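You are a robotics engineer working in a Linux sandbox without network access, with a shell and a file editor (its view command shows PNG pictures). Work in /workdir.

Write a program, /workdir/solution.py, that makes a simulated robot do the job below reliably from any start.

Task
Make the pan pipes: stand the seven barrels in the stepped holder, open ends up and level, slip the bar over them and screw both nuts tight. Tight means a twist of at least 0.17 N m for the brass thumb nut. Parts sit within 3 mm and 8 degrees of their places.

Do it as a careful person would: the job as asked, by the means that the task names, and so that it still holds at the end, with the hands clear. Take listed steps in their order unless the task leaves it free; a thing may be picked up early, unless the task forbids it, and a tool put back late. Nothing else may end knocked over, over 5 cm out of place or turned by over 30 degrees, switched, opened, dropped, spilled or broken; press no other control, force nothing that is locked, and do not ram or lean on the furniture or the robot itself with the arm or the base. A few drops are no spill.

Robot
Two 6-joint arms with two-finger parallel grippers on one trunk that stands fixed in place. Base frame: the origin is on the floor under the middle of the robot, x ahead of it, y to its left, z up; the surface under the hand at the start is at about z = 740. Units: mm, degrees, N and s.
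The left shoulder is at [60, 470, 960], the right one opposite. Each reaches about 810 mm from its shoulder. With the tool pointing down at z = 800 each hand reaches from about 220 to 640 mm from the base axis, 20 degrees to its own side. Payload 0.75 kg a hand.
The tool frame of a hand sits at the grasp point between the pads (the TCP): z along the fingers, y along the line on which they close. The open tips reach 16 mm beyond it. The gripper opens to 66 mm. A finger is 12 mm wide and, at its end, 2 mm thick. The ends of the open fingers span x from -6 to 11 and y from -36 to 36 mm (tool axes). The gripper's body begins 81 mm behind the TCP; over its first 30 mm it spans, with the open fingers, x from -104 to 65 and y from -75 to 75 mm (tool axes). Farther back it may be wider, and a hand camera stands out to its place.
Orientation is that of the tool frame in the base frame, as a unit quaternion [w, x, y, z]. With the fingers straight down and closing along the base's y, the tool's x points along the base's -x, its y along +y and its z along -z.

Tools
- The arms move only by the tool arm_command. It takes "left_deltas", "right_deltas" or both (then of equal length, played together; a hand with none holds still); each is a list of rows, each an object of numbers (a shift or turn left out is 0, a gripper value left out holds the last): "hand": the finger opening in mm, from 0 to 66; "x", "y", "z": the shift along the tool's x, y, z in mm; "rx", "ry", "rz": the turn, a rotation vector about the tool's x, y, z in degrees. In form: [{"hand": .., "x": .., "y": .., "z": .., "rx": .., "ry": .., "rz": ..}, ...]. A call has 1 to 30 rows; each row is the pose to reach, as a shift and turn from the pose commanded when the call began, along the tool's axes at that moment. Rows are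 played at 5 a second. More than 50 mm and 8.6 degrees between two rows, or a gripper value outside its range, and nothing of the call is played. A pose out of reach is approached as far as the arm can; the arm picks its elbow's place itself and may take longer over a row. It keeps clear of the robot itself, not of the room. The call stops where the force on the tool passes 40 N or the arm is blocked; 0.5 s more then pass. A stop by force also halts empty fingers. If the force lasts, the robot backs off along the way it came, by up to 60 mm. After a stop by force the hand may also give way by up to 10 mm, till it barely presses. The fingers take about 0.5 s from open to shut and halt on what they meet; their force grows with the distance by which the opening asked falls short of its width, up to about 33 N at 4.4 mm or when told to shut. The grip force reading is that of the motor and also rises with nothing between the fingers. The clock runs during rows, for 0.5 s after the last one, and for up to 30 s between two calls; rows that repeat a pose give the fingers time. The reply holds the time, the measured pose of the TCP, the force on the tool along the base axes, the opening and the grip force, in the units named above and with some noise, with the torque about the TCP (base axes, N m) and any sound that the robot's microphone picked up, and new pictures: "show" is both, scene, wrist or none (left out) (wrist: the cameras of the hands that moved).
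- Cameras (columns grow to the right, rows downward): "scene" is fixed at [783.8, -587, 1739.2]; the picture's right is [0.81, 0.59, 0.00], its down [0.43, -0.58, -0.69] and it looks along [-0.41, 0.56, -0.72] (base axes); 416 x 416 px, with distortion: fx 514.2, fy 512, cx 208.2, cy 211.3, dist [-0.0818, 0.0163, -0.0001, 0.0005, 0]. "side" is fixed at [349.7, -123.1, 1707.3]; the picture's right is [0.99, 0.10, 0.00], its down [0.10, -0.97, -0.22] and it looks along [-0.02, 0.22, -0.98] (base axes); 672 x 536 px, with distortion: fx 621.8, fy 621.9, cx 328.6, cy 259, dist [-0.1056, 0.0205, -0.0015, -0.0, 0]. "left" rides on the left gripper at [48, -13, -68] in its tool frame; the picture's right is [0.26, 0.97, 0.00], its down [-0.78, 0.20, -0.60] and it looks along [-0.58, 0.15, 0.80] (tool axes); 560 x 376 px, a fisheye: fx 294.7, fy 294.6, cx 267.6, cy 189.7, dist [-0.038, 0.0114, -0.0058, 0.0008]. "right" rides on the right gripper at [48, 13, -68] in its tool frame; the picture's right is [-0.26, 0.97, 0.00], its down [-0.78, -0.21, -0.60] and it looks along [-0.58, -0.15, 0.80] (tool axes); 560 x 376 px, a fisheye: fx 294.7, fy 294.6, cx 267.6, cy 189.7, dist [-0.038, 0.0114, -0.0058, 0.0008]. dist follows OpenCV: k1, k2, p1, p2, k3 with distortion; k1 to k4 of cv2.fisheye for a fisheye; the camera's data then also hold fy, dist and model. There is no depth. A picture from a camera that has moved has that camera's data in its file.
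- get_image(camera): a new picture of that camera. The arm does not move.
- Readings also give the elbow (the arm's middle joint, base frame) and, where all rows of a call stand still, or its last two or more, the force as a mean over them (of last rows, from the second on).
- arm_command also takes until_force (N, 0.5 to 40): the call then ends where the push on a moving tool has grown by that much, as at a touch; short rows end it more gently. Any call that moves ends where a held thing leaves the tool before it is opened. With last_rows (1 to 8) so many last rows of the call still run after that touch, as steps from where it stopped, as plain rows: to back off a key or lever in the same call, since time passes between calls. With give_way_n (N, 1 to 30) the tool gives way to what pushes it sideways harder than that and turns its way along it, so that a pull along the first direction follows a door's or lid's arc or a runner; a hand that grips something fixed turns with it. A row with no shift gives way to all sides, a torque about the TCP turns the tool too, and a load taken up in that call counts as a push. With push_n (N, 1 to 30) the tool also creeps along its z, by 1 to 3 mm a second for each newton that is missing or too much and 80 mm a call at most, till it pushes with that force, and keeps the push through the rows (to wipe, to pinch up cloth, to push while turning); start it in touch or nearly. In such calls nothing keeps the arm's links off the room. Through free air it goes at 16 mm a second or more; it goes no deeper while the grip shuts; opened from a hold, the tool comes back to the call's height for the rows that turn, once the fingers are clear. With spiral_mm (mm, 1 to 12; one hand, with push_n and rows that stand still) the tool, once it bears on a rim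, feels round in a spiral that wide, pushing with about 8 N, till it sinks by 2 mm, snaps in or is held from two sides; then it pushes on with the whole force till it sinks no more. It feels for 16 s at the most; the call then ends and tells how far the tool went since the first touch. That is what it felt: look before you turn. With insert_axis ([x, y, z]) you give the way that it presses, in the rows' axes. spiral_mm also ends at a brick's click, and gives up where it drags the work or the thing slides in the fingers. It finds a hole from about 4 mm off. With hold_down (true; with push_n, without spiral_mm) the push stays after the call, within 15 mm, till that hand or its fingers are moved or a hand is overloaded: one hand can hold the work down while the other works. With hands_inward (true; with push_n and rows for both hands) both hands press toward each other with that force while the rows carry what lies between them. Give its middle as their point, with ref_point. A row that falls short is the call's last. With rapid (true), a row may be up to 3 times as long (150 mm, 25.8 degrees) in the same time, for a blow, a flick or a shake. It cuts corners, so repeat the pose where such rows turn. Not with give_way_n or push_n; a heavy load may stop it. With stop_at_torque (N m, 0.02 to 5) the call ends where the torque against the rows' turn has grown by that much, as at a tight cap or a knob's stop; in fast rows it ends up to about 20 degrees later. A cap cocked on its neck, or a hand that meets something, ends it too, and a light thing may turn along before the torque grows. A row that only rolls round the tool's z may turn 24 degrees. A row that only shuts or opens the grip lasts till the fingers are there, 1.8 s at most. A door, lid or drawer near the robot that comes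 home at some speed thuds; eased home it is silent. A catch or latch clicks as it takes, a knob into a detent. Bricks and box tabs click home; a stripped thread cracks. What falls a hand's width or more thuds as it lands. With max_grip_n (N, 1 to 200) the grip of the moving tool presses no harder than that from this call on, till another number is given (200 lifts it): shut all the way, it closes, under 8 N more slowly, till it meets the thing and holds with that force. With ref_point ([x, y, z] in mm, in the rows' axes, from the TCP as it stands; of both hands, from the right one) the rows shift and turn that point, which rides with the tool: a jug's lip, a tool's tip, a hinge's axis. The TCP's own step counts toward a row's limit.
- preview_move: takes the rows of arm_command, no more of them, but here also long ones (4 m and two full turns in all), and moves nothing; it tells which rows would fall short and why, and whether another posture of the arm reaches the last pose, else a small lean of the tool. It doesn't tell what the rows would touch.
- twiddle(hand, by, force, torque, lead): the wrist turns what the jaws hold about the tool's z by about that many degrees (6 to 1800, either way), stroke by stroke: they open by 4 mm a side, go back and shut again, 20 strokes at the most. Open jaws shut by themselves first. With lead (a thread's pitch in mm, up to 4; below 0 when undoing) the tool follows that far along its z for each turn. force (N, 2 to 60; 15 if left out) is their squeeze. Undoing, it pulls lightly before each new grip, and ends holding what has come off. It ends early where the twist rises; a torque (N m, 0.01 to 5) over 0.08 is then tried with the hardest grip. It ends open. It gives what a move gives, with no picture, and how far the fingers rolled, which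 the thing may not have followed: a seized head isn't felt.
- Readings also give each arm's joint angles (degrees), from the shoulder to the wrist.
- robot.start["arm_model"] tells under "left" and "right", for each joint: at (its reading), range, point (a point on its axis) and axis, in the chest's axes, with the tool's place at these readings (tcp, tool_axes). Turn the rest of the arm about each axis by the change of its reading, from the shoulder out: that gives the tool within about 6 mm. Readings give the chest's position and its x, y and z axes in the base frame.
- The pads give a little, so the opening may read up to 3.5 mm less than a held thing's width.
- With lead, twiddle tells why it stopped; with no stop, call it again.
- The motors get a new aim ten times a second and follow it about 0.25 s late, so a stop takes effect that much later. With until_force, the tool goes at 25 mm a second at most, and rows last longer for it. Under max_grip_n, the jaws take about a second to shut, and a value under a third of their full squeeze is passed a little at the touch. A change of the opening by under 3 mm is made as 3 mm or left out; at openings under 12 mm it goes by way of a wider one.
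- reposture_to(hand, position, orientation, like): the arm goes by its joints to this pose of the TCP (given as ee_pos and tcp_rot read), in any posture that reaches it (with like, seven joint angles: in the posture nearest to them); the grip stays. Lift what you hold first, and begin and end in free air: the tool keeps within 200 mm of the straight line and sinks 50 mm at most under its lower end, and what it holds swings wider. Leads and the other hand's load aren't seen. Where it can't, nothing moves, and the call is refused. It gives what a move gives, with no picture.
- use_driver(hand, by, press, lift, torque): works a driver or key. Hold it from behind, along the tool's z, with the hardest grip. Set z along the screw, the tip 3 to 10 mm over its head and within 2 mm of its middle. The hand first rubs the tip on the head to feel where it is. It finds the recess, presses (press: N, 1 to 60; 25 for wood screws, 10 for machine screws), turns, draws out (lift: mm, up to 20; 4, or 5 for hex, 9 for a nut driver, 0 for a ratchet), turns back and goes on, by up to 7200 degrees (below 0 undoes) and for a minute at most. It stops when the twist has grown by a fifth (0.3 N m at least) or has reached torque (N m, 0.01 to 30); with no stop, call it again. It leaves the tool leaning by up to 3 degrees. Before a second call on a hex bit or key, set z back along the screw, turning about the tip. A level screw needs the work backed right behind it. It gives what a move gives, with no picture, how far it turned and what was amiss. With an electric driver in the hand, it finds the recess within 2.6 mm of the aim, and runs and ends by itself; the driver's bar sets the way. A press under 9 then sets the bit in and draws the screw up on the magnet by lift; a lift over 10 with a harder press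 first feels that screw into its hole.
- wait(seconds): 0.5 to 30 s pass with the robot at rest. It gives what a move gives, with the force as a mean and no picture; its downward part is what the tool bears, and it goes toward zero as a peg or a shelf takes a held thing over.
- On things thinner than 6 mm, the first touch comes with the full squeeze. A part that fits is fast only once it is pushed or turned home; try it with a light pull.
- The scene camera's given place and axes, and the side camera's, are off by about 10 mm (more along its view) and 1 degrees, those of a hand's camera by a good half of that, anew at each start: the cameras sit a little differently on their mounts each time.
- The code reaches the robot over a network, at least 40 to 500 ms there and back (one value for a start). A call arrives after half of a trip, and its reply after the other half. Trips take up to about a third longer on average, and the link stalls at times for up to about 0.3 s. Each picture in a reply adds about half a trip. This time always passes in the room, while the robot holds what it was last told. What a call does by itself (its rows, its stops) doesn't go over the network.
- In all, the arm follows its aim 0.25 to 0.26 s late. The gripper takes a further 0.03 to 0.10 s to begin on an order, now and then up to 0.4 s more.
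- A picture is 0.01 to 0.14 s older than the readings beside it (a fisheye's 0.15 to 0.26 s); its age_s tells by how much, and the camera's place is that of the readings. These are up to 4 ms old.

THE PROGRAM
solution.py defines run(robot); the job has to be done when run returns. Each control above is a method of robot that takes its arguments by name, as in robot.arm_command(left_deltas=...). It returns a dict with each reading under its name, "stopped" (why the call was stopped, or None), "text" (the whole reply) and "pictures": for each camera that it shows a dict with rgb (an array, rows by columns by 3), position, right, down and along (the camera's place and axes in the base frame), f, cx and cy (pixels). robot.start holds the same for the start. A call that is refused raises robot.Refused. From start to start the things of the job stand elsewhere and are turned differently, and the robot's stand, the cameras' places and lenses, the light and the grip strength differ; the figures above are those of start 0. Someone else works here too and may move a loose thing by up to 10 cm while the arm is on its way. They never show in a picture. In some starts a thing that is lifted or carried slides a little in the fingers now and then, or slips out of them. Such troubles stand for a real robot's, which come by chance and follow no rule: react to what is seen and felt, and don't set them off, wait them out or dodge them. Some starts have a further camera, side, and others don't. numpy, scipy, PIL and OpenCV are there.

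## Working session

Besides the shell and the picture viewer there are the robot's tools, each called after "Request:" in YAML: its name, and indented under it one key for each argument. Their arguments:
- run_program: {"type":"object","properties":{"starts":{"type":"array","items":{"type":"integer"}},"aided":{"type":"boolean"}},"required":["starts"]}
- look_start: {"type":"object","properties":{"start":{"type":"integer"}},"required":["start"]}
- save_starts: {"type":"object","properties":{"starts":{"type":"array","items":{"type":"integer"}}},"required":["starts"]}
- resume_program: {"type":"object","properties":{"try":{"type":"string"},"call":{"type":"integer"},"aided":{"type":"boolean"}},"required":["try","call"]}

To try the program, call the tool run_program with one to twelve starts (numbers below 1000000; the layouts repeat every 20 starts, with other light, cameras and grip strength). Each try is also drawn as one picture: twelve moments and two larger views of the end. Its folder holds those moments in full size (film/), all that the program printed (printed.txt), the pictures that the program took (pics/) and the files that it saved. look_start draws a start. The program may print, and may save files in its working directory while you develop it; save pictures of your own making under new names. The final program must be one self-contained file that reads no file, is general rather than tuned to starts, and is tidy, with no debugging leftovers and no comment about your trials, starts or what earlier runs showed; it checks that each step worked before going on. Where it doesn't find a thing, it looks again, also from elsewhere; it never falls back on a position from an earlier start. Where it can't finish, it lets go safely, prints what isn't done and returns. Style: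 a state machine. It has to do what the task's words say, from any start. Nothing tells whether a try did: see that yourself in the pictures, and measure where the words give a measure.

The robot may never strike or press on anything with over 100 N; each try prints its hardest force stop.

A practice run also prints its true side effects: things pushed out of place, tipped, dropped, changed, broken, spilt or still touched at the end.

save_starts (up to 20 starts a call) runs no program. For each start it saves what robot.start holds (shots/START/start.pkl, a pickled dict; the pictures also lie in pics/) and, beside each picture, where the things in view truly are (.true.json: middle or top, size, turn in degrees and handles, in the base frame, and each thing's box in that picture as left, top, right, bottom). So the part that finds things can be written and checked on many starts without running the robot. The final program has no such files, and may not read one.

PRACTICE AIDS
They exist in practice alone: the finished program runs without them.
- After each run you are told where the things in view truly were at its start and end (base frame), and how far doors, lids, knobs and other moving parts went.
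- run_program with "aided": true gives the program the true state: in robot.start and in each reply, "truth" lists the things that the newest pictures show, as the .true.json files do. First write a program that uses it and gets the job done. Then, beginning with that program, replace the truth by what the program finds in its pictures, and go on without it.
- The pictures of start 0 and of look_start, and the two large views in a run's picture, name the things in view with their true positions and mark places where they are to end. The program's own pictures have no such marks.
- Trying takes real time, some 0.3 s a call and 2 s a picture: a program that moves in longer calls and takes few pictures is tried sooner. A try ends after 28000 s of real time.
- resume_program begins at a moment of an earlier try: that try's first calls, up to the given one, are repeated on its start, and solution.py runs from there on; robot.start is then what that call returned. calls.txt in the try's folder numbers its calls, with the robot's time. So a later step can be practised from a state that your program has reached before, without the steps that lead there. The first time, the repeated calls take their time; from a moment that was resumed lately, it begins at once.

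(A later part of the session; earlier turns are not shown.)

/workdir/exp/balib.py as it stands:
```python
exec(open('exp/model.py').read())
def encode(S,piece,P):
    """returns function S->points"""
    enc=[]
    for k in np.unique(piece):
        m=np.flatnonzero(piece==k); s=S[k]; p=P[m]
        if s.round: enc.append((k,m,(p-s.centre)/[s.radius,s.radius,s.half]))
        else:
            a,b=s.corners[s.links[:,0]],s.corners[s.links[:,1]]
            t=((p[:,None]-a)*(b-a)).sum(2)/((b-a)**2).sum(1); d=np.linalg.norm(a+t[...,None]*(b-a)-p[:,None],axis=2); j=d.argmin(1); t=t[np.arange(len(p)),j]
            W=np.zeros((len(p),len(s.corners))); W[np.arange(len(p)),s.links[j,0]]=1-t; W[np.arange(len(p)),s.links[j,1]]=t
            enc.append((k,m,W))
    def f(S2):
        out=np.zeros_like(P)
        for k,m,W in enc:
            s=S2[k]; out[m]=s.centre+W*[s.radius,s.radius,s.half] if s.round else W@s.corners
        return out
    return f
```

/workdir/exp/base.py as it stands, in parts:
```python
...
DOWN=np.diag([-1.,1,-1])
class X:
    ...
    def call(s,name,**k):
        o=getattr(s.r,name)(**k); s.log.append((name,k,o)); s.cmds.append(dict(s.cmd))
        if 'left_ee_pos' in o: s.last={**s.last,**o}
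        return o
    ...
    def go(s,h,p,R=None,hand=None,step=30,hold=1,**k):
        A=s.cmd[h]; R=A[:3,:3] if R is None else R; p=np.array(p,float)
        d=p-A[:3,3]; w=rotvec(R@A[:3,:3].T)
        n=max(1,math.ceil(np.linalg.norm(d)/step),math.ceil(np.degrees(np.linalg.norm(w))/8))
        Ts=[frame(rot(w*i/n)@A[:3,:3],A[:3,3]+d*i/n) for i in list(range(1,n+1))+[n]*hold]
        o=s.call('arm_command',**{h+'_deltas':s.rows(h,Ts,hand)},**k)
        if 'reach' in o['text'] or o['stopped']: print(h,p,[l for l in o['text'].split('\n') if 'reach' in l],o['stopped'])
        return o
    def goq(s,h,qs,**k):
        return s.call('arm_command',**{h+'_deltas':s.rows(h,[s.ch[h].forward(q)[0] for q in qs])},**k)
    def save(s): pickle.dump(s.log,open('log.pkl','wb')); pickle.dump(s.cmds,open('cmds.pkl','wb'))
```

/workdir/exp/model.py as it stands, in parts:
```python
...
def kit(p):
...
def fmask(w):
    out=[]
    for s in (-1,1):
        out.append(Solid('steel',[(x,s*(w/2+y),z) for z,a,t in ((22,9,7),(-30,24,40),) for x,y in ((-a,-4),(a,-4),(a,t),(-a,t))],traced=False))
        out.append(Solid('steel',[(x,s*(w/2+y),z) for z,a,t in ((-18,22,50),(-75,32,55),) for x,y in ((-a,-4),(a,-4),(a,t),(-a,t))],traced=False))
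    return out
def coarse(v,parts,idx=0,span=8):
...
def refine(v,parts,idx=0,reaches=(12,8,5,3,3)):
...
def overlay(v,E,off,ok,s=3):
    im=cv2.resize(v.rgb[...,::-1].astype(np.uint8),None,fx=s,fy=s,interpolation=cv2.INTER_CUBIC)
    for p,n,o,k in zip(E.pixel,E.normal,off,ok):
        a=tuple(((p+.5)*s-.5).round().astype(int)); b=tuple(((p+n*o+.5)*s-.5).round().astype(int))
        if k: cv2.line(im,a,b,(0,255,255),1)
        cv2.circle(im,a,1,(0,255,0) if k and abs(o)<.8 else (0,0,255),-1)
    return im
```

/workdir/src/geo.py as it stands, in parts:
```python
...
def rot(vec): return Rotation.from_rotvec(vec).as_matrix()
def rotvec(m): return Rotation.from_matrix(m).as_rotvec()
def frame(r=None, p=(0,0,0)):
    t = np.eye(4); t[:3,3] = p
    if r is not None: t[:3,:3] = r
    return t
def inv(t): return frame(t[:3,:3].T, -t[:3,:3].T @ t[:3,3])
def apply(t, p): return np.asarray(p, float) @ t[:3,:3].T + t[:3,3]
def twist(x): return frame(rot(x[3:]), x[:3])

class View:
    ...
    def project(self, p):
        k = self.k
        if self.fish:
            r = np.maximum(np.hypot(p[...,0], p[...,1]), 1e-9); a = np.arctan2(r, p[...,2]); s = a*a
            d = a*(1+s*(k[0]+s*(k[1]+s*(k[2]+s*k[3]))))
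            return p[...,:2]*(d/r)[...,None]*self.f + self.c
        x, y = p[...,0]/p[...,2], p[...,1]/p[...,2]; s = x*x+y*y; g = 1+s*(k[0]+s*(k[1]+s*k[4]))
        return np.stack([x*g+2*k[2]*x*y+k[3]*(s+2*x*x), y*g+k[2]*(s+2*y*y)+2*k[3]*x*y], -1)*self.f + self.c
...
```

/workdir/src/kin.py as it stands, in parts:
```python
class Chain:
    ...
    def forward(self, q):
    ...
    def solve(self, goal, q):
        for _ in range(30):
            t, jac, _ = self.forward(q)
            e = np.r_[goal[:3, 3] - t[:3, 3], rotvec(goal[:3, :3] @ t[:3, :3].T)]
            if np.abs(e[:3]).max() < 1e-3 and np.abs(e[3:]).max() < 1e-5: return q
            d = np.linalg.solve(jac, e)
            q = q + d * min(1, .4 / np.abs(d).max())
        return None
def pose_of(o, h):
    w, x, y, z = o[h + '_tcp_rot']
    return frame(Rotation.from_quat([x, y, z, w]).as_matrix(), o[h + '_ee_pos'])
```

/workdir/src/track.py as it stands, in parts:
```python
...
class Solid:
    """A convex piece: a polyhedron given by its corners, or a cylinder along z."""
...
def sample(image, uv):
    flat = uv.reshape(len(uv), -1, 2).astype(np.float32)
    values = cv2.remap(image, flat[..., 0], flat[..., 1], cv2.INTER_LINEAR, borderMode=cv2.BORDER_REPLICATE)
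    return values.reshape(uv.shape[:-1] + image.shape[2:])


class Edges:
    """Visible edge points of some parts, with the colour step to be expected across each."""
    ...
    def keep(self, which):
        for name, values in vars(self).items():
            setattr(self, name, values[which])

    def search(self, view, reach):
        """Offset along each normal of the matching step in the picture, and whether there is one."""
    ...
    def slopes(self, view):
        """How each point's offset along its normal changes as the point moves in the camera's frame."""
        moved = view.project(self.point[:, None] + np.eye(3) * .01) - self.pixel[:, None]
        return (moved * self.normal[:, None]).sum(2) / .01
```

```bash
cd /workdir; cat > exp/a1.py <<'E'
exec(open('exp/model.py').read()); exec(open('src/kit.py').read())
import json
p=pickle.load(open('exp/ba1.pkl','rb'))[0]; S=kit(p); D=[]
for s in (1,2,8,10):
    d=f'005_start{s}'; L=pickle.load(open(f'runs/{d}/log.pkl','rb')); C=pickle.load(open(f'runs/{d}/cmds.pkl','rb'))
    c=[t for t in json.load(open(f'shots/{s}/pics/000_side.true.json'))['things'] if 'board' in t['name']][0]['centre']; K=frame(None,[c[0],c[1],740])
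    for i,(n,k,o) in enumerate(L):
        for h in ('left','right'):
            if h in o['pictures'] and i:
                v=View(o['pictures'][h]); M=inv(v.given)@pose_of(o,h)
                parts=[(inv(v.given)@K,S),(M,fmask(o[h+'_grip_width']))]
                parts[0]=(coarse(v,parts),S); T,E,off,ok=refine(v,parts)
                ch=Chain(L[0][2]['arm_model'][h],np.array([0,0,960.])); q=ch.solve(pose_of(o,h),np.radians(o[h+'_joint angles'])[ch.used])
                D.append(dict(d=d,i=i,h=h,pic=o['pictures'][h],T=T,M=M,w=o[h+'_grip_width'],K=K,tcp=pose_of(o,h),q=q,qc=ch.solve(C[i][h],q),model=L[0][2]['arm_model'][h],score=(ok&(abs(off)<1)).mean(),n=len(ok)))
pickle.dump(D,open('exp/views2.pkl','wb')); print(np.sort([d['score'] for d in D])[:20])
E
python3 exp/a1.py; cat > exp/a2.py <<'E'
exec(open('exp/model.py').read())
from scipy.optimize import least_squares
D=pickle.load(open('exp/views2.pkl','rb')); out={}
def grav(ch,q):
    T,J,P=ch.forward(q); ax=J[3:].T; ms=[((P[1]+P[2])/2,1.,1),((P[2]+P[4])/2,1.,2),(P[5],1.,4)]
    return np.array([sum(m*np.cross(c-P[j],[0,0,-1])@ax[j] for c,m,l in ms if l>=j) for j in range(6)])/1000
for d in sorted({x['d'] for x in D}):
  for h in ('right','left'):
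    V=[x for x in D if x['d']==d and x['h']==h and x['score']>.7]
    if len(V)<15: continue
    ch=Chain(V[0]['model'],np.array([0,0,960.])); G=[grav(ch,x['q']) for x in V]
    print(d,h,len(V),'given mount spread',np.std([inv(x['M'])[:3,3] for x in V],0))
    M0=inv(V[0]['M'])
    for name,mask in (('off',[1,0,0]),('off+grav',[1,1,0]),('off+grav+backlash',[1,1,1])):
        def f(z):
            r=[]
            for x,g in zip(V,G):
                q=x['q']+np.radians(z[6:12]+mask[1]*z[12:18]*g+mask[2]*z[18:24]*np.tanh(np.degrees(x['qc']-x['q']-np.radians([0,-.8,.3,0,0,0]))/.15))
                C=ch.forward(q)[0]@M0@twist(np.r_[z[:3],np.radians(z[3:6])]); e=inv(C)@x['K']@inv(x['T'])
                r+=[e[:3,3],rotvec(e[:3,:3])*200]
            return np.r_[np.concatenate(r),z*.02]
        r=least_squares(f,np.zeros(24)); e=r.fun[:-24].reshape(-1,6); z=r.x
        print('  ',name,'rms',np.sqrt((e**2).mean(0)),'mount',z[:6],'off',z[6:12],z[12:18] if mask[1] else '',z[18:] if mask[2] else '')
    out[d,h]=inv(M0@twist(np.r_[z[:3],np.radians(z[3:6])]))
pickle.dump(out,open('exp/mounts.pkl','wb'))
E
python3 exp/a2.py
```

```text
[0.74 0.77 0.8  0.8  0.8  0.81 0.82 0.82 0.83 0.83 0.83 0.84 0.84 0.84 0.84 0.84 0.84 0.85 0.85 0.85]
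005_start1 right 30 given mount spread [0.71 0.45 0.19]
   off rms [0.86 0.89 0.59 0.52 0.39 0.34] mount [ -1.67   7.7  -13.56  -0.04   1.24  -1.16] off [ 0.67  1.57 -2.26 -3.01  2.84 -3.19]  
   off+grav rms [0.8  0.69 0.63 0.62 0.39 0.29] mount [ -1.7    8.07 -14.17  -0.     1.25  -1.15] off [ 0.66  2.19 -1.61 -3.02  2.71 -3.18] [ 0.   -0.6  -1.35 -6.83  1.78  0.  ] 
   off+grav+backlash rms [0.76 0.66 0.59 0.62 0.41 0.3 ] mount [ -1.62   8.3  -14.26  -0.01   1.3   -1.18] off [ 0.65  2.13 -1.44 -3.04  2.63 -3.12] [-0.   -0.55 -1.56 -5.89  3.48 -0.  ] [-0.04 -0.    0.05 -0.02  0.07 -0.  ]
005_start1 left 30 given mount spread [0.27 0.39 0.18]
   off rms [0.67 0.65 0.88 0.47 0.49 0.38] mount [ -1.7   -3.24 -13.28  -0.3    0.2    0.2 ] off [ 1.58 -0.72  1.23 -2.86 -2.53  1.23]  
   off+grav rms [0.68 0.64 0.8  0.43 0.44 0.35] mount [ -1.65  -3.81 -12.57  -0.33   0.17   0.24] off [ 1.58 -1.45  2.84 -2.85 -2.4   1.27] [ 0.    0.78 -3.92  4.04  6.2   0.  ] 
   off+grav+backlash rms [0.67 0.6  0.79 0.45 0.41 0.36] mount [ -1.69  -3.77 -12.48  -0.35   0.16   0.23] off [ 1.58 -1.46  2.88 -2.82 -2.4   1.27] [ 0.    0.78 -4.    3.27  6.78 -0.  ] [ 0.02  0.01 -0.01 -0.07 -0.02 -0.02]
005_start10 right 30 given mount spread [0.4  0.56 0.14]
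   off rms [0.65 0.5  0.35 0.38 0.37 0.37] mount [-1.99  1.77 -0.36 -0.14 -1.38  1.4 ] off [ 1.36 -0.08  0.31 -2.35 -1.82  0.28]  
   off+grav rms [0.6  0.5  0.34 0.38 0.38 0.36] mount [-1.9   1.74 -0.31 -0.16 -1.36  1.41] off [ 1.36 -0.23  1.11 -2.34 -1.77  0.28] [-0.    0.17 -1.83  3.49 -1.51  0.  ] 
   off+grav+backlash rms [0.59 0.48 0.35 0.39 0.37 0.36] mount [-1.95  1.82 -0.36 -0.17 -1.34  1.38] off [ 1.36 -0.23  0.94 -2.34 -1.78  0.32] [ 0.    0.18 -1.5   3.68 -1.48 -0.  ] [-0.03 -0.01 -0.03 -0.    0.01  0.01]
005_start10 left 30 given mount spread [0.32 0.21 0.16]
   off rms [0.59 0.45 0.58 0.43 0.55 0.49] mount [ 1.33 -6.15 10.79  0.07  0.13  0.14] off [-1.51  0.08 -0.46  2.48  1.41 -1.21]  
   off+grav rms [0.58 0.41 0.5  0.42 0.56 0.49] mount [ 1.34 -5.81 10.48  0.07  0.11  0.14] off [-1.5   0.42 -1.18  2.47  1.36 -1.19] [ 0.   -0.43  1.79 -0.03 -2.34  0.  ] 
   off+grav+backlash rms [0.56 0.39 0.47 0.46 0.58 0.43] mount [ 1.35 -5.87 10.5   0.07  0.1   0.15] off [-1.5   0.45 -1.1   2.68  1.37 -1.18] [ 0.   -0.45  1.56 -2.78 -1.78 -0.  ] [ 0.   -0.01 -0.01 -0.21  0.01 -0.01]
005_start2 right 30 given mount spread [0.45 0.47 0.17]
   off rms [0.5  0.64 0.25 0.54 0.33 0.25] mount [ 1.94  0.31 -4.04 -0.13  1.2  -0.8 ] off [ 0.44  0.24 -0.12 -1.12 -0.04  0.35]  
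   off+grav rms [0.52 0.61 0.23 0.5  0.33 0.25] mount [ 1.95  0.45 -4.34 -0.1   1.19 -0.78] off [ 0.44  0.42  0.62 -1.14 -0.09  0.34] [ 0.   -0.16 -1.63 -3.63  0.01  0.  ] 
   off+grav+backlash rms [0.51 0.57 0.26 0.51 0.32 0.24] mount [ 1.93  0.58 -4.5  -0.09  1.2  -0.81] off [ 0.46  0.45  0.98 -1.18 -0.12  0.36] [ 0.   -0.16 -2.42 -3.91 -0.21  0.  ] [-0.03 -0.04 -0.02 -0.04  0.01  0.02]
005_start2 left 30 given mount spread [0.24 0.24 0.17]
   off rms [0.28 0.39 0.3  0.36 0.33 0.31] mount [ 6.09  4.48  5.72 -0.36  1.06 -1.92] off [-0.56  0.34 -0.54  1.14  1.04 -2.97]  
   off+grav rms [0.26 0.33 0.31 0.38 0.32 0.28] mount [ 6.09  4.61  5.45 -0.35  1.07 -1.93] off [-0.56  0.59 -0.36  1.13  0.99 -2.98] [ 0.   -0.25 -0.4  -2.35 -0.06  0.  ] 
   off+grav+backlash rms [0.26 0.33 0.31 0.38 0.32 0.28] mount [ 6.1   4.56  5.52 -0.35  1.07 -1.93] off [-0.56  0.6  -0.48  1.15  1.02 -2.98] [ 0.   -0.27 -0.13 -2.18 -0.24 -0.  ] [ 0.01  0.01  0.01  0.01  0.01 -0.02]
005_start8 right 26 given mount spread [0.67 0.61 0.2 ]
   off rms [0.55 0.65 0.43 0.39 0.34 0.3 ] mount [ 1.54  2.61 -5.53 -0.86  0.54 -1.54] off [-1.77 -0.91  1.24  5.02 -0.76 -0.24]  
   off+grav rms [0.55 0.52 0.45 0.37 0.34 0.29] mount [ 1.59  2.34 -5.19 -0.87  0.53 -1.55] off [-1.78 -1.57  2.04  5.02 -0.71 -0.25] [ 0.    0.63 -1.81  2.88  0.53  0.  ] 
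   off+grav+backlash rms [0.54 0.5  0.42 0.37 0.35 0.31] mount [ 1.51  2.29 -5.13 -0.87  0.52 -1.55] off [-1.77 -1.56  2.01  5.04 -0.71 -0.25] [-0.    0.59 -1.66  2.12  0.74 -0.  ] [ 0.03  0.04  0.05  0.02 -0.01  0.01]
```

```bash
cd /workdir; cat > exp/bf2.py <<'E'
exec(open('exp/balib.py').read())
D=pickle.load(open('exp/views2.pkl','rb')); MM=pickle.load(open('exp/mounts.pkl','rb'))
G=[]
for (d,h),M in MM.items():
    V=[x for x in D if x['d']==d and x['h']==h][:4]
    G.append(dict(name=d+h,vs=[(View(x['pic']),x['w'],x) for x in V],M=M,M0=M,Mg=V[0]['M']))
p=dict(zt=16,xa0=5,xb0=-5,y0=0,t0=1.4,xa1=13,xb1=-13,y1=1,t1=19,xo1=13,xo0=5)
def fingers(p,w):
    return [Solid('finger',[(x,s*(w/2+y),z) for z,ring in ((p['zt'],((p['xb0'],p['y0']),(p['xa0'],p['y0']),(p['xo0'],p['t0']),(p['xb0'],p['t0']))),(-30,((p['xb1'],p['y1']),(p['xa1'],p['y1']),(p['xo1'],p['t1']),(p['xb1'],p['t1'])))) for x,y in ring]) for s in (-1,1)]
def knuckle(w): return [Solid('steel',[(x,s*(w/2+y),z) for z in (-18,-75) for x,y in ((-30,8),(27,8),(27,55),(-30,55))],traced=False) for s in (-1,1)]
def fe(v,M,S,w):
    E=Edges(v,[(M,S+knuckle(w))],[0],.012); P=apply(inv(M),E.point); E.keep(P[:,2]>-25); return E
for g in G:
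    a=np.arange(-6,6.1,1.5); sh=np.array([(x,y,z) for x in a for y in a for z in a]); best=[]
    for roll in np.radians(np.arange(-4,4.1,1)):
        sc=0; M=g['M']@frame(rot([0,0,roll]))
        for v,w,o in g['vs'][:3]:
            E=fe(v,M,fingers(p,w),w); img=cv2.GaussianBlur(np.log(v.rgb+8),(0,0),2)
            uv=v.project(E.point[None]+sh[:,None]); sc=sc+np.clip(((sample(img,uv-E.normal*4)-sample(img,uv+E.normal*4))*E.weights).sum(2)/E.contrast,-.6,.6).mean(1)
        best.append((sc.max(),roll,sc.argmax()))
    b=max(best); g['M']=frame(None,sh[b[2]])@g['M']@frame(rot([0,0,b[1]]))
names=[k for k in p if k not in('xo0',)]
for it,reach in enumerate((12,12,8,8,8,5,5,5,4,4,3,3,3,3,3)):
    H=np.eye(len(names))*.5; gg=np.zeros(len(H)); keep=[]; res=[]
    for g in G:
        A=[];J=[];r=[]
        for v,w,o in g['vs']:
            S=fingers(p,w); E=fe(v,g['M'],S,w); off,ok=E.search(v,reach); E.keep(ok); r.append(off[ok]); Gs=E.slopes(v)
            P=apply(inv(g['M']),E.point); f=encode(S,E.piece,P); P=f(S); Gt=Gs@g['M'][:3,:3]
            A.append(np.stack([((f(fingers({**p,k:p[k]+.1},w))-P)*Gt).sum(1)/.1 for k in names],1)); J.append(np.hstack([Gt,np.cross(P,Gt)]))
        A=np.vstack(A);J=np.vstack(J);r=np.concatenate(r); w=1/(1+(r/(reach*.4))**2)**2
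        e=inv(g['M0'])@g['M']; e=np.r_[e[:3,3],rotvec(e[:3,:3])]; I=np.diag([3,3,1,1e5,1e5,1e2])*(.3 if it<4 else 3)
        Hc=np.linalg.inv(J.T@(J*w[:,None])+I); B=A.T@(J*w[:,None]); gc=J.T@(w*r)-I@e
        H+=A.T@(A*w[:,None])-B@Hc@B.T; gg+=A.T@(w*r)-B@Hc@gc; res.append(r); keep.append((Hc,gc,B))
    x=np.linalg.solve(H,gg)
    for k,a in zip(names,x): p[k]+=a
    p['xo0']=p['xa0']
    for d,(Hc,gc,B) in zip(G,keep): d['M']=d['M']@twist(Hc@(gc-B.T@x))
print(it,np.median(abs(np.concatenate(res))).round(2),{k:round(float(p[k]),2) for k in names})
ims=[]
for g in G:
    e=inv(g['M0'])@g['M']; A,B=inv(g['M']),inv(g['Mg']); print(g['name'],e[:3,3],np.degrees(rotvec(e[:3,:3])),'vs given',A[:3,3]-B[:3,3],np.degrees(rotvec(A[:3,:3]@B[:3,:3].T)))
for g in G[:2]:
    for v,w,o in g['vs'][::3]:
        E=fe(v,g['M'],fingers(p,w),w); v2=View(o['pic']); v2.rgb=np.clip((v.rgb/255)**.6*290,0,255); ims.append(overlay(v2,E,*E.search(v,6),2)[160:,160:-160])
cv2.imwrite('v/a.png',np.vstack([np.hstack(ims[:2]),np.hstack(ims[2:])]))
E
python3 exp/bf2.py
```

```text
14 0.13 {'zt': 15.4, 'xa0': 9.23, 'xb0': -0.78, 'y0': -0.06, 't0': 1.55, 'xa1': 11.69, 'xb1': -17.23, 'y1': 4.58, 't1': 22.86, 'xo1': 17.76}
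005_start1right [-0.57 -0.02 -1.4 ] [-0.03 -0.02 -1.55] vs given [  2.35   0.32 -15.01] [-0.3  -0.08 -0.18]
005_start1left [-0.66  0.15  1.52] [-0.02  0.01 -0.38] vs given [10.46 -4.07 -9.3 ] [-0.33 -0.28  0.47]
005_start10right [-0.65  0.26 -0.24] [ 0.07 -0.01  1.79] vs given [ 0.24 -4.01 -1.15] [ 0.21 -0.1   0.12]
005_start10left [-0.66 -0.08  1.12] [ 0.19  0.01 -0.23] vs given [-0.45  1.78 10.85] [-0.34  0.1   0.29]
005_start2right [-0.68  0.18 -0.68] [ 0.03 -0.01 -1.62] vs given [ 1.88  3.64 -3.29] [-0.48 -0.21  0.26]
005_start2left [-0.61  0.26 -0.44] [ 0.12 -0.06 -2.5 ] vs given [-4.43  9.12  2.12] [ 0.08 -0.35  0.31]
005_start8right [-0.45  0.71  0.12] [-0.01 -0.03 -1.24] vs given [ 0.9   2.15 -5.63] [ 0.73 -0.67 -0.3 ]
```

View /workdir/v/a.png

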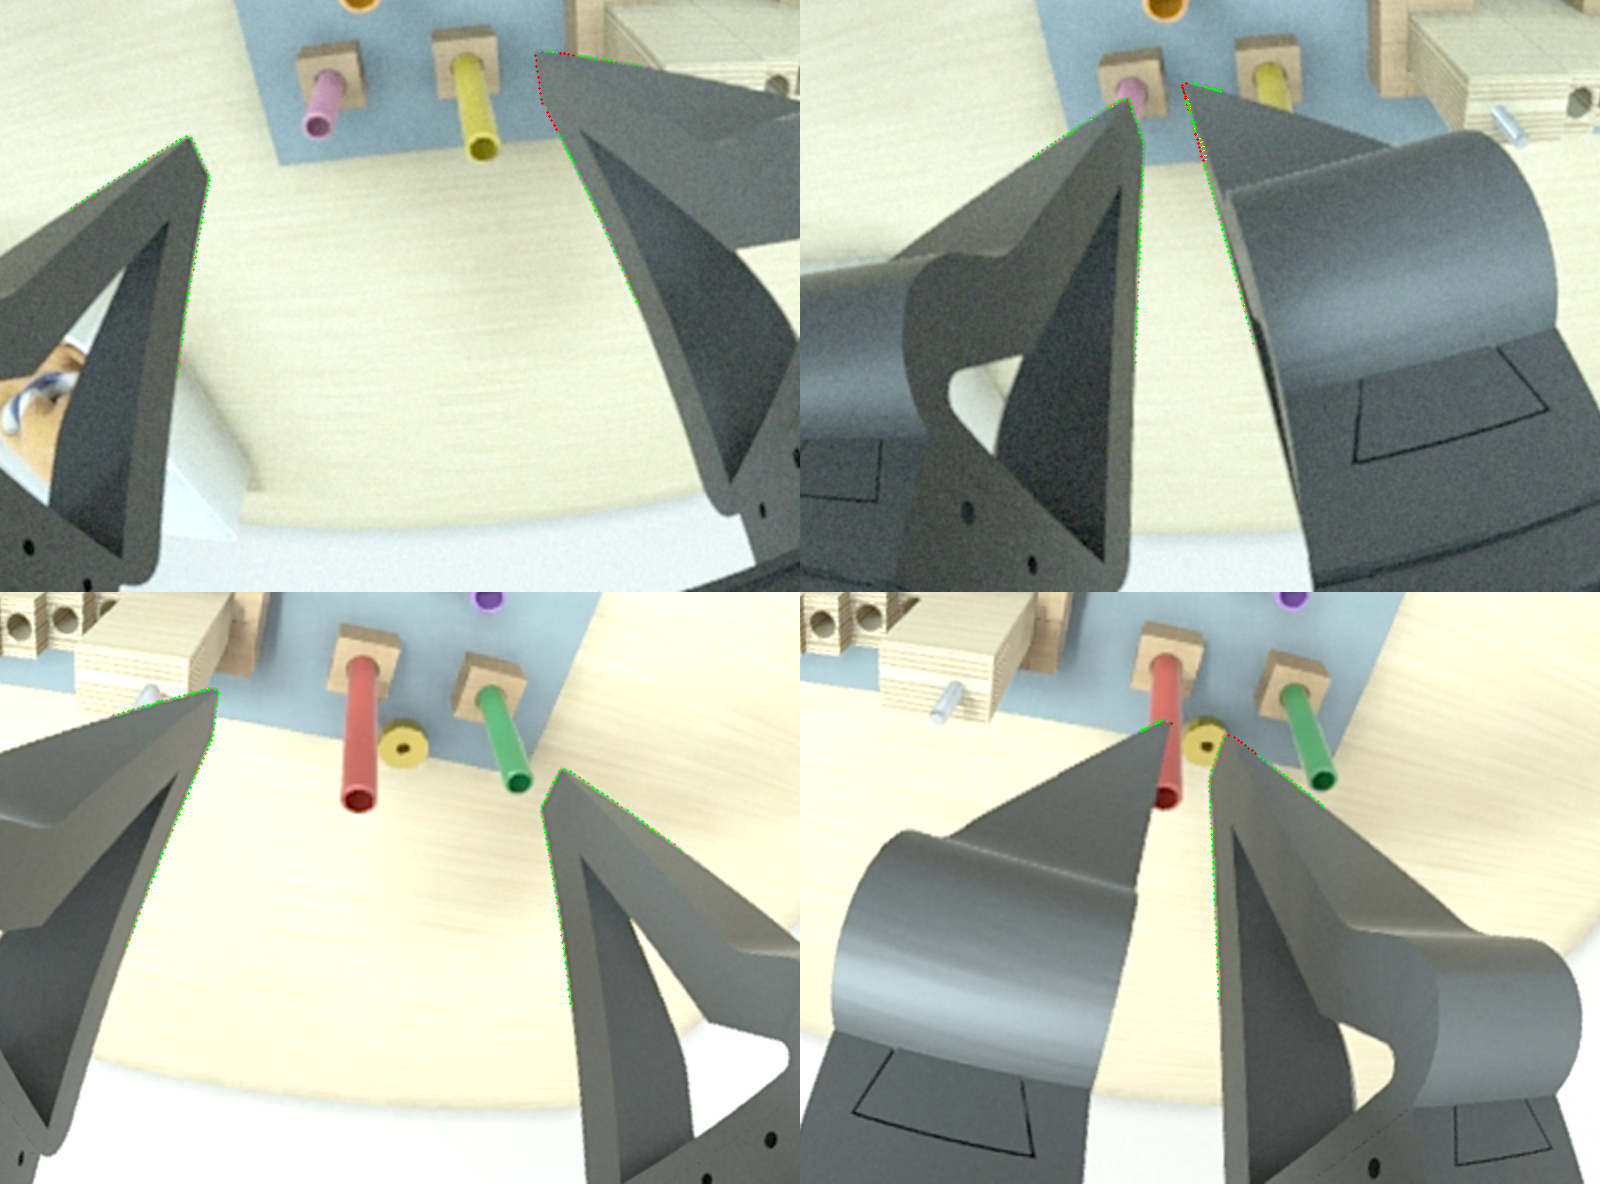

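```bash
cd /workdir; cat > exp/a3.py <<'E'
exec(open('exp/model.py').read())
W=290;H=240; rowsim=[]
for s in (1,2,10):
  d=f'005_start{s}'; L=pickle.load(open(f'runs/{d}/log.pkl','rb')); C=pickle.load(open(f'runs/{d}/cmds.pkl','rb'))
  for h in ('right','left'):
    if (s,h) in ((2,'left'),(10,'right')): continue
    ch=Chain(L[0][2]['arm_model'][h],np.array([0,0,960.])); prev=None; X=[]
    for i,(n,k,o) in enumerate(L):
        q=ch.solve(pose_of(o,h),np.radians(o[h+'_joint angles'])[ch.used]); qc=ch.solve(C[i][h],q)
        if h+'_deltas' in k and prev is not None: X.append((np.degrees(qc-prev),np.degrees(qc-q),len(k[h+'_deltas'])))
        prev=q
    ims=[]
    for j in range(6):
        im=np.full((H,W,3),255,np.uint8); sx=W/8; sy=H/(4 if j in(1,2) else 2)
        for a in range(-4,5): cv2.line(im,(int(W/2+a*sx),0),(int(W/2+a*sx),H),(225,225,225) if a else (150,150,150)); cv2.line(im,(0,int(H/2-a*sy*.5)),(W,int(H/2-a*sy*.5)),(225,225,225) if a else (150,150,150))
        for a,b,n in X: cv2.circle(im,(int(W/2+np.clip(a[j],-3.9,3.9)*sx),int(H/2-b[j]*sy)),2,[(255,0,0),(0,160,0),(0,0,255),(0,0,0)][min(n,4)-1],-1)
        cv2.putText(im,f'{s}{h} j{j+1}',(3,14),0,.5,(0,0,0)); cv2.rectangle(im,(0,0),(W-1,H-1),(0,0,0)); ims.append(im)
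    rowsim.append(np.hstack(ims))
cv2.imwrite('v/a.png',np.vstack(rowsim))
E
python3 exp/a3.py
```

```text
(no output)
```

View /workdir/v/a.png

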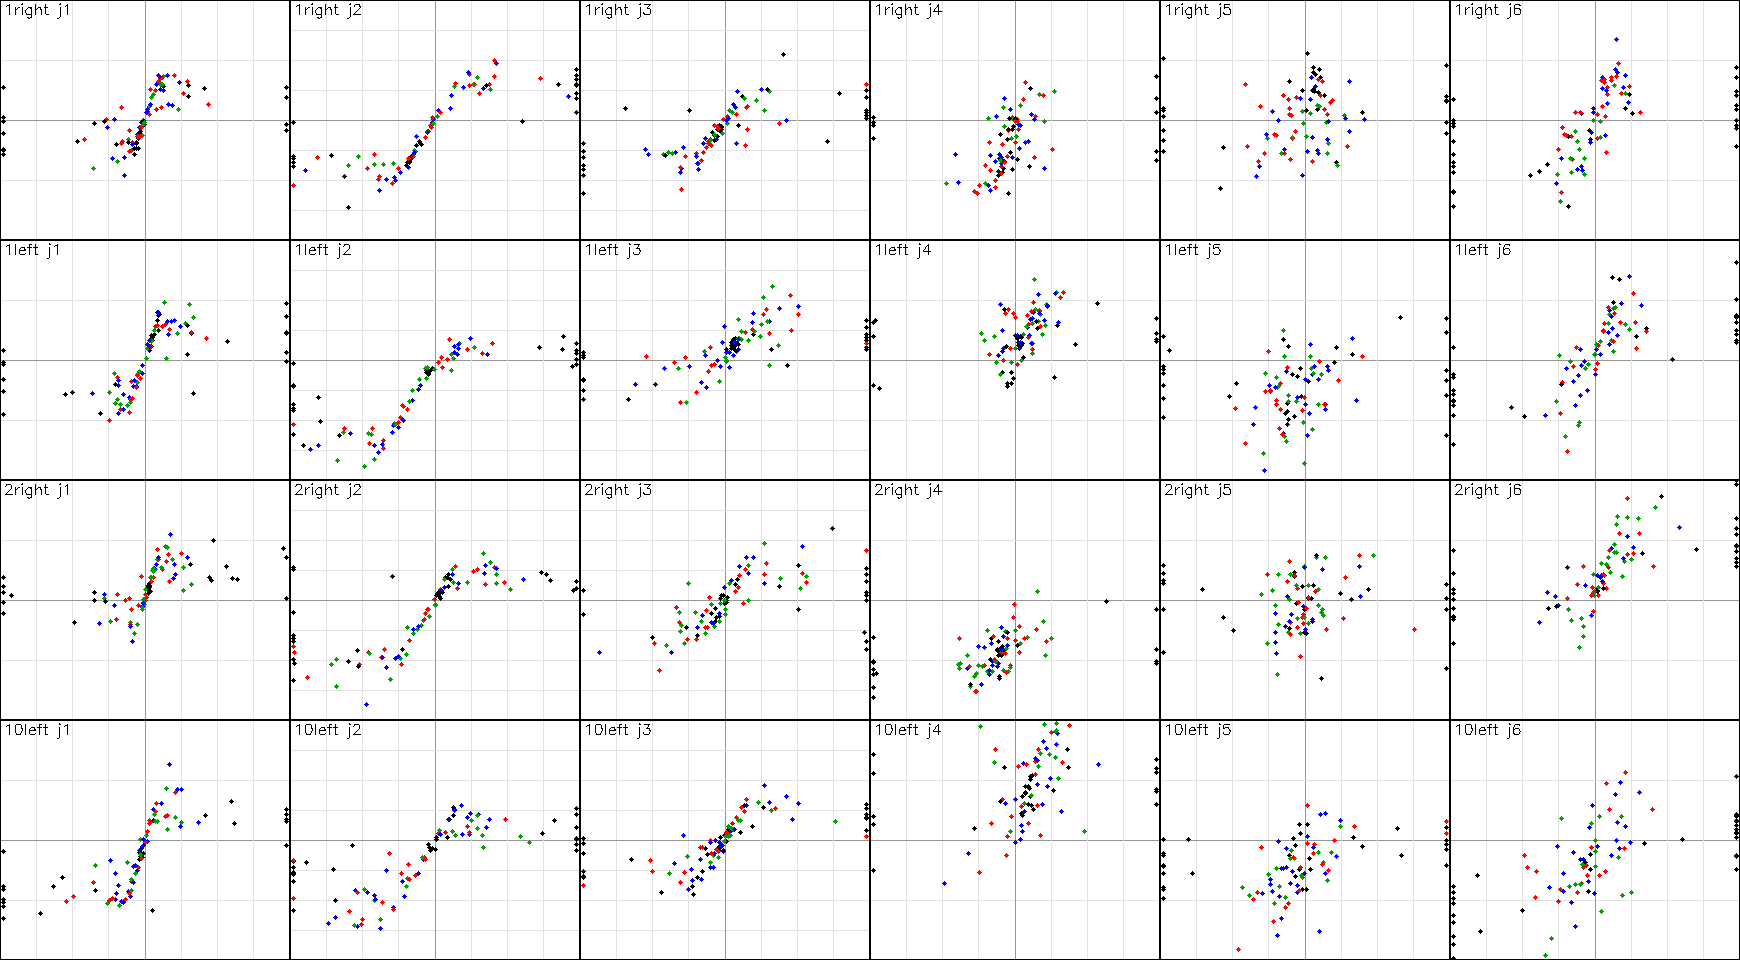

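```bash
cd /workdir; cat > exp/a4.py <<'E'
exec(open('exp/model.py').read())
for d,h,r in (('005_start1','right',range(2,9)),('005_start2','right',range(2,8)),('003_start5','right',range(2,8)),('004_start5','left',range(18,24))):
    L=pickle.load(open(f'runs/{d}/log.pkl','rb'))
    for i in r:
        o=L[i][2]; print(d,i,o[h+'_ee_pos'],o[h+'_tcp_rot'],o[h+'_joint angles'],o[h+'_grip_width'],o['pictures'][h]['position'] if h in o['pictures'] else '')
E
python3 exp/a4.py
```

```text
005_start1 2 [405.6, -135.7, 926.1] [-0.002, 0.004, 1.0, -0.001] [44.0, 27.4, 0.0, 76.7, 0.1, 76.2, 44.4] 65.9 
005_start1 3 [405.4, -135.9, 926.0] [-0.002, 0.004, 1.0, -0.001] [44.0, 27.3, 0.0, 76.8, 0.1, 76.1, 44.4] 65.9 [ 358.2 -121.7  992.2]
005_start1 4 [404.4, -135.8, 923.6] [-0.004, 0.0, 1.0, 0.001] [44.0, 27.3, 0.0, 77.4, 0.5, 75.6, 43.8] 44.0 [ 357.1 -122.3  989.7]
005_start1 5 [403.5, -137.1, 923.4] [-0.006, 0.0, 1.0, -0.002] [43.9, 27.3, 0.0, 77.4, 0.4, 76.0, 43.8] 24.0 [ 356.7 -123.1  990.2]
005_start1 6 [403.7, -137.1, 923.7] [-0.006, 0.0, 1.0, -0.001] [43.9, 27.3, 0.0, 77.4, 0.4, 76.0, 43.7] 10.0 [ 356.8 -123.2  990.4]
005_start1 7 [404.4, -137.2, 924.2] [-0.003, 0.257, 0.966, -0.003] [43.9, 27.2, 0.0, 77.3, 0.3, 75.9, 73.6] 65.9 [ 369.6 -101.3  990.5]
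005_start1 8 [404.6, -136.8, 924.4] [-0.003, 0.496, 0.869, -0.002] [43.9, 27.2, 0.0, 77.4, 0.4, 75.8, 103.2] 65.9 [391.5 -88.3 990.6]
005_start2 2 [452.2, -152.0, 931.9] [-0.004, 0.001, 1.0, 0.001] [38.9, 32.1, 0.0, 67.7, 0.4, 80.5, 38.9] 66.0 
005_start2 3 [452.4, -151.9, 932.0] [-0.003, 0.001, 1.0, 0.002] [38.9, 32.1, 0.0, 67.6, 0.4, 80.4, 38.9] 66.0 [ 404.6 -139.4  998.7]
005_start2 4 [452.6, -151.6, 931.9] [-0.002, 0.001, 1.0, 0.003] [38.9, 32.1, 0.0, 67.6, 0.4, 80.3, 38.9] 44.0 [ 404.9 -139.2  998.7]
005_start2 5 [452.9, -151.4, 931.9] [-0.002, 0.001, 1.0, 0.003] [38.9, 32.1, 0.0, 67.6, 0.4, 80.2, 38.9] 24.0 [ 405.  -138.9  998.5]
005_start2 6 [453.3, -151.2, 931.8] [-0.001, 0.001, 1.0, 0.004] [38.9, 32.2, 0.0, 67.6, 0.4, 80.1, 38.9] 9.9 [ 405.2 -138.7  998.4]
005_start2 7 [453.0, -150.5, 931.3] [-0.004, 0.256, 0.967, 0.004] [38.9, 32.3, 0.0, 67.4, 0.6, 80.2, 68.4] 66.0 [ 417.7 -116.4  998.5]
003_start5 2 [560.8, -397.9, 859.2] [-0.001, 0.002, 1.0, 0.007] [7.9, 36.4, 0.0, 74.6, 0.9, 69.1, 7.7] 66.0 
003_start5 3 [560.6, -397.9, 858.8] [-0.002, 0.002, 1.0, 0.007] [7.9, 36.4, 0.0, 74.6, 0.9, 69.1, 7.7] 66.0 [ 514.1 -386.1  925.7]
003_start5 4 [560.2, -396.4, 858.4] [-0.002, -0.003, 1.0, 0.011] [7.9, 36.4, 0.0, 74.7, 1.5, 69.0, 7.0] 44.0 [ 513.6 -385.4  925.5]
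003_start5 5 [560.0, -396.2, 856.9] [-0.002, -0.002, 1.0, 0.012] [7.8, 36.4, 0.0, 75.0, 1.5, 68.6, 7.1] 24.0 [ 513.3 -385.5  923.8]
003_start5 6 [559.5, -396.4, 856.3] [-0.002, -0.002, 1.0, 0.011] [7.8, 36.4, 0.0, 75.1, 1.5, 68.6, 7.1] 12.1 [ 513.1 -385.6  923. ]
003_start5 7 [559.1, -396.5, 856.1] [-0.003, -0.002, 1.0, 0.011] [7.8, 36.4, 0.0, 75.1, 1.5, 68.7, 7.1] 0.0 [ 512.7 -385.3  923.1]
004_start5 18 [402.0, 100.8, 900.3] [-0.001, 0.0, 1.0, 0.003] [47.2, 33.3, 0.0, 71.8, -0.1, 75.2, 47.2] 66.0 
004_start5 19 [402.0, 100.8, 900.3] [-0.001, 0.0, 1.0, 0.003] [47.2, 33.3, 0.0, 71.8, -0.1, 75.2, 47.2] 66.0 [354.3  87.5 968.7]
004_start5 20 [402.0, 100.7, 900.3] [-0.001, 0.0, 1.0, 0.003] [47.2, 33.3, 0.0, 71.7, -0.1, 75.2, 47.2] 66.0 [354.3  87.4 968.6]
004_start5 21 [402.0, 100.6, 900.2] [-0.001, 0.0, 1.0, 0.003] [47.2, 33.3, 0.0, 71.7, -0.1, 75.2, 47.2] 66.0 [354.3  87.4 968.6]
004_start5 22 [402.0, 100.6, 900.2] [-0.001, 0.0, 1.0, 0.002] [47.2, 33.3, 0.0, 71.7, -0.1, 75.2, 47.2] 66.0 [354.3  87.3 968.6]Traceback (most recent call last):
  File "/workdir/exp/a4.py", line 5, in <module>
    o=L[i][2]; print(d,i,o[h+'_ee_pos'],o[h+'_tcp_rot'],o[h+'_joint angles'],o[h+'_grip_width'],o['pictures'][h]['position'] if h in o['pictures'] else '')
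                         ~^^^^^^^^^^^^^
KeyError: 'left_ee_pos'
```

```bash
cd /workdir; cat > exp/e5.py <<'E'
def run(robot):
    x=X(robot); h='left'; tags=[]
    def tag(t): tags.append((len(x.log)-1,t))
    try:
        x.go('right',[330,-330,1050],DOWN)
        x.cmd[h]=frame(DOWN,[430,120,920]); o=x.call('reposture_to',hand=h,position=[430,120,920],orientation=[0,0,1,0],like=x.last[h+'_joint angles']); tag('repost'); print(o['text'][-300:])
        q0=x.ch[h].solve(x.cmd[h],x.q(h)); u=np.radians([1,1,-1,1,1,1])
        for i in range(5): x.goq(h,[q0]*10); tag('hold')
        for w in (44,20,66): x.go(h,x.cmd[h][:3,3],hand=w,hold=4); tag('grip')
        for a in list(range(1,16))+list(range(14,-16,-1)): x.goq(h,[q0+u*.1*a*[.7,1.4,1,.7,.7,.7]]); tag('stair')
        q=q0-u*1.5*[.7,1.4,1,.7,.7,.7]
        for s in (1,1,1,1,1,-1,-1,-1,-1,-1):
            x.goq(h,[q+s*u*k/10 for k in range(1,11)]); q=q+s*u; tag('ramp')
        amp=np.radians([.6,1.4,1.0,.6,.6,.6])*[1,1,-1,1,1,1]; rng=np.random.default_rng(0)
        for n,rep in ((14,1),(7,2),(28,1)):
          for i in range(5):
            qq=q0+np.radians(rng.normal(size=6)*.5)
            x.goq(h,[qq+amp*(-1)**k*(1-k/n) for k in range(n) for _ in range(rep)]+[qq]); tag(f'dither{n}')
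    finally:
        x.save(); pickle.dump(tags,open('tags.pkl','wb'))
E
cat src/geo.py src/kin.py exp/base.py exp/e5.py > solution.py
cat > exp/a5.py <<'E'
exec(open('exp/model.py').read())
def fuse(ch,o,h):
    q=np.radians(o[h+'_joint angles'])[ch.used]; T=pose_of(o,h); F,J,_=ch.forward(q)
    e=np.r_[T[:3,3]-F[:3,3],rotvec(T[:3,:3]@F[:3,:3].T)]; W=np.diag([1/.1**2]*3+[1/np.radians(.04)**2]*3)
    return q+np.linalg.solve(J.T@W@J+np.eye(6)/np.radians(.04)**2,J.T@W@e)
d=sys.argv[1]; h='left'; L=pickle.load(open(d+'/log.pkl','rb')); C=pickle.load(open(d+'/cmds.pkl','rb'))
ch=Chain(L[0][2]['arm_model'][h],np.array([0,0,960.])); prev=None
for i,t in pickle.load(open(d+'/tags.pkl','rb')):
    o=L[i][2]; q=fuse(ch,o,h); qc=ch.solve(C[i][h],q); prev=q if prev is None else prev
    f=lambda a:' '.join(f'{v:4.0f}' for v in np.degrees(a)*100)
    if len(sys.argv)<3 or t.startswith(tuple(sys.argv[2:])): print(t.ljust(8),f(qc-q),'|',f(q-prev))
    prev=q
E
```

```text
(no output)
```

Request:
run_program:
  starts: [1]

```text
start 1: the program ran to its end; ended at 159 s after 80 calls; force stops 0; side effects: none; picture: runs/006_start1/film.png
truly, at the start (base frame, mm): red felt pen barrel middle [458.0, 205.0, 806.0], turned -90.0 degrees; orange felt pen barrel middle [398.0, -145.0, 800.0], turned -90.0 degrees; yellow felt pen barrel middle [458.0, -115.0, 794.0], turned -90.0 degrees; green felt pen barrel middle [458.0, 265.0, 792.0], turned -90.0 degrees; blue felt pen barrel middle [338.0, 175.0, 788.0], turned -90.0 degrees; purple felt pen barrel middle [398.0, 235.0, 784.0], turned -90.0 degrees; pink felt pen barrel middle [458.0, -175.0, 780.0], turned -90.0 degrees; slotted brown bar middle [348.0, 25.0, 763.0], turned -90.0 degrees;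 brass thumb nut middle [497.0, 234.0, 758.0], turned -176.0 degrees; brass thumb nut middle [342.0, -214.0, 758.0], turned -142.0 degrees; stepped pipe holder middle [443.0, 45.0, 806.0], turned -90.0 degrees; pan pipes kit board middle [398.0, 45.0, 758.0], turned -90.0 degrees
truly, at the end (base frame, mm): red felt pen barrel middle [458.0, 205.0, 806.0], turned -90.0 degrees; orange felt pen barrel middle [398.0, -145.0, 800.0], turned -90.0 degrees; yellow felt pen barrel middle [458.0, -115.0, 794.0], turned -90.0 degrees; green felt pen barrel middle [458.0, 265.0, 792.0], turned -90.0 degrees; blue felt pen barrel middle [338.0, 175.0, 788.0], turned -90.0 degrees; purple felt pen barrel middle [398.0, 235.0, 784.0], turned -90.0 degrees; pink felt pen barrel middle [458.0, -175.0, 780.0], turned -90.0 degrees; slotted brown bar middle [348.0, 25.0, 763.0], turned -90.0 degrees; brass thumb nut middle [497.0, 234.0, 758.0], turned -176.0 degrees; brass thumb nut middle [342.0, -214.0, 758.0], turned -142.0 degrees; stepped pipe holder middle [443.0, 45.0, 806.0], turned -90.0 degrees; pan pipes kit board middle [398.0, 45.0, 758.0], turned -90.0 degrees
_force: [3.4, 2.7, 1.8]
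right_moment: [0.0, 0.03, -0.04]
right_grip_width: 65.9
right_grip_force: 0.1
right_joint angles: [27.0, -10.5, 0.0, 103.8, 0.8, 86.6, 26.9]
right_elbow: [63.1, -468.0, 1266.1]
chest position: [-0.1, -0.0, 960.0]
chest axes: [[1.0, 0.0, 0.0], [0.0, 1.0, 0.0], [0.0, 0.0, 1.0]]
```

```bash
cd /workdir; python3 exp/a5.py runs/006_start1
```

```text
repost     13  -48 -106   -1  -24   57 |    0    0    0    0    0    0
hold       11  -55  -90   -0  -18   56 |    3    7  -17   -1   -6    1
hold       12  -59  -81   -8  -20   57 |   -2    4   -9    7    2   -2
hold       14  -59  -77   -3  -21   58 |   -1    1   -4   -4    1   -0
hold       14  -63  -72   -3  -20   57 |    0    4   -6    0   -0    0
hold       13  -67  -65   -4  -22   57 |    1    4   -7    0    2    0
grip       12  -67  -65    4    0   24 |    1    0    1   -7  -22   33
grip       12  -71  -63   12   13   23 |    0    4   -2   -9  -12    1
grip        9  -72  -63   -5   13   18 |    2    0   -1   17   -0    4
stair      16  -59  -73    2   20   25 |    0    1    0   -0   -1   -0
stair      21  -48  -80   18    6   30 |    2    4   -3   -9   22    2
stair      23  -50  -90   16    2   36 |    5   16    0    8   11    2
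stair      27  -39  -97    4   11   32 |    4    3   -3   19   -2   11
stair      26  -50  -94    8  -13   31 |    8   25  -13    3   31    9
stair      27  -38 -101    6  -11   36 |    6    2   -3    9    4    2
stair      31  -29 -104    3   -2   31 |    4    4   -7   10   -2   12
stair      37  -25 -113    6   24   38 |    1   10   -1    4  -19   -0
stair      24  -38 -110   19   -2   31 |   19   27  -14   -6   34   15
stair      29  -26 -113   -1   11   28 |    3    2   -6   26   -6   10
stair      34  -33 -110    3    1   29 |    2   21  -13    3   17    6
stair      21  -41 -102   16  -13   21 |   19   22  -18   -6   21   15
stair      29  -27 -111   -0    4   25 |   -1    1   -1   23  -10    3
stair      27  -24 -120    6   19   28 |    9   11   -1    1   -8    4
stair      27  -53  -82   -7  -13   34 |    8   43  -48   20   39    1
stair      21  -68  -71   -3  -19   20 |   -1    1   -2  -11   -1    7
stair      12  -81  -60   -6  -27   12 |    1   -1   -0   -4    1    1
stair       4  -98  -45  -13  -37    5 |    1    3   -5    0    3    0
stair       2 -113  -38   -5    2   -1 |   -5    1    3  -15  -46   -1
stair      -5 -127  -28  -12   -5   -8 |    0    0    0    0    0    0
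stair     -11 -138  -21  -18  -39  -15 |   -1   -3    3   -0   27   -0
stair     -22 -153   -7   -3  -24  -20 |    4    0   -3  -22  -22   -2
stair     -28 -166    2  -10  -31  -27 |   -1   -0    1   -0    0   -0
stair     -34 -175  -13    0  -16  -29 |   -2   -5   25  -17  -22   -5
stair     -41 -189   -4   -2  -35  -37 |    1   -0    1   -5   13    1
stair     -38 -203    6  -11  -49  -39 |  -11   -0    0    1    6   -5
stair     -40 -202  -11    6  -17  -46 |   -5  -15   26  -23  -39   -0
stair     -38 -218    1   -0  -22  -49 |   -9    2   -2   -1   -1   -4
stair     -36 -225    7   -7  -44  -46 |   -9   -6    4   -0   14   -9
stair     -33 -237   18  -10  -68  -44 |  -10   -3   -1   -4   17   -9
stair     -35 -209    8   16  -18  -51 |   -6  -41   20  -33  -56    0
stair     -41 -213    8    9  -25  -58 |   -1  -10   10   -0   -0   -0
stair     -33 -224   15    0  -35  -58 |  -15   -3    4    2    2   -7
stair     -40 -235   22   -6  -60  -65 |   -0   -3    3   -0   18   -0
stair     -32 -238   25   -3  -45  -61 |  -15  -11    7  -11  -21  -12
stair     -30 -225   11  -10  -37  -47 |   -9  -27   24    0  -15  -20
stair     -23 -229   19  -17  -48  -43 |  -13  -10    2    1    4  -12
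stair     -30 -229   23    6  -32  -53 |   -0  -15    6  -30  -23    3
stair     -21 -200  -16  -10    4  -41 |  -15  -42   50    9  -44  -19
stair     -19 -211  -12  -17    2  -39 |   -9   -4    5    0   -5  -10
stair     -27 -193  -35   -2   21  -43 |    1  -32   33  -23  -26   -3
stair     -33 -204  -25   -8   12  -49 |   -1   -3    0   -0    2   -0
stair     -39 -214  -20  -15    7  -56 |   -1   -4    6   -0   -2   -1
stair     -31 -205  -33  -24    1  -56 |  -15  -23   23    2   -1   -7
stair     -37 -186  -43   -8   17  -59 |   -2  -32   21  -23  -23   -4
ramp       31  -79  -91   28  -10   17 |   32   -7  -52   64  127   25
ramp       22  -47 -119   16   20   28 |  109   68  -73  113   70   89
ramp       22  -56 -103   42    4   -9 |  100  109 -115   74  116  137
ramp       35  -53 -102   16   14    7 |   87   97 -101  126   90   85
ramp       14  -52 -105   39   14    2 |  121   98  -97   77  101  105
ramp      -44 -159  -13    4   -4  -71 |  -43    8    8  -66  -82  -26
ramp      -36 -209  -24  -24    2  -62 | -107  -50  111  -71 -107 -110
ramp      -28 -215   11    6  -13  -32 | -108  -94   65 -130  -85 -130
ramp      -41 -209   -3   -6  -27  -62 |  -87 -105  114  -88  -86  -70
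ramp      -34 -208  -10  -12   -2  -63 | -107 -102  107  -94 -125  -99
dither14   12  -95  -61   10  -13   12 |   65   91  -68   88   89   48
dither14   -7 -112  -75   -2   32  -14 |   77   71  -53  -57  -49   10
dither14   -1 -151  -47   -7  -35  -21 | -187  -19  -55   32   71  -10
dither14    4 -126  -60   13   27   -9 |  132   37   69   85  -67   21
dither14   14 -160  -68   -6   -3  -16 |   15  -13  -23  -95   40    0
dither7    -0 -143  -87  -18   45   -5 |  -81  -32   49   84  -15   -4
dither7    -4 -131  -45    6    6  -19 |   21   -8    4   24  -34   72
dither7   -18 -133  -72    9   23  -16 |  114   47    1  -94  118   20
dither7     2 -131  -61    3    6  -12 |    3   25   -6  -39  -55  -69
dither7    -3 -103  -88   11   33    1 | -150  -74   31   87  -86  -79
dither28   14 -138  -59   -9   25   -6 |   26  -43   36  -39   84   27
dither28    4 -115  -75    6   -8  -15 |  111  101  -39 -100   19   56
dither28   -9 -147  -44   15   -3   -8 |  -16  -65   28   35  -41    6
dither28   -4  -99  -71   20   -6   -2 |  -53   83  -54   29   17 -108
dither28   -8 -157  -55   10  -37  -10 |  -62  -11    4  107   12  147
```

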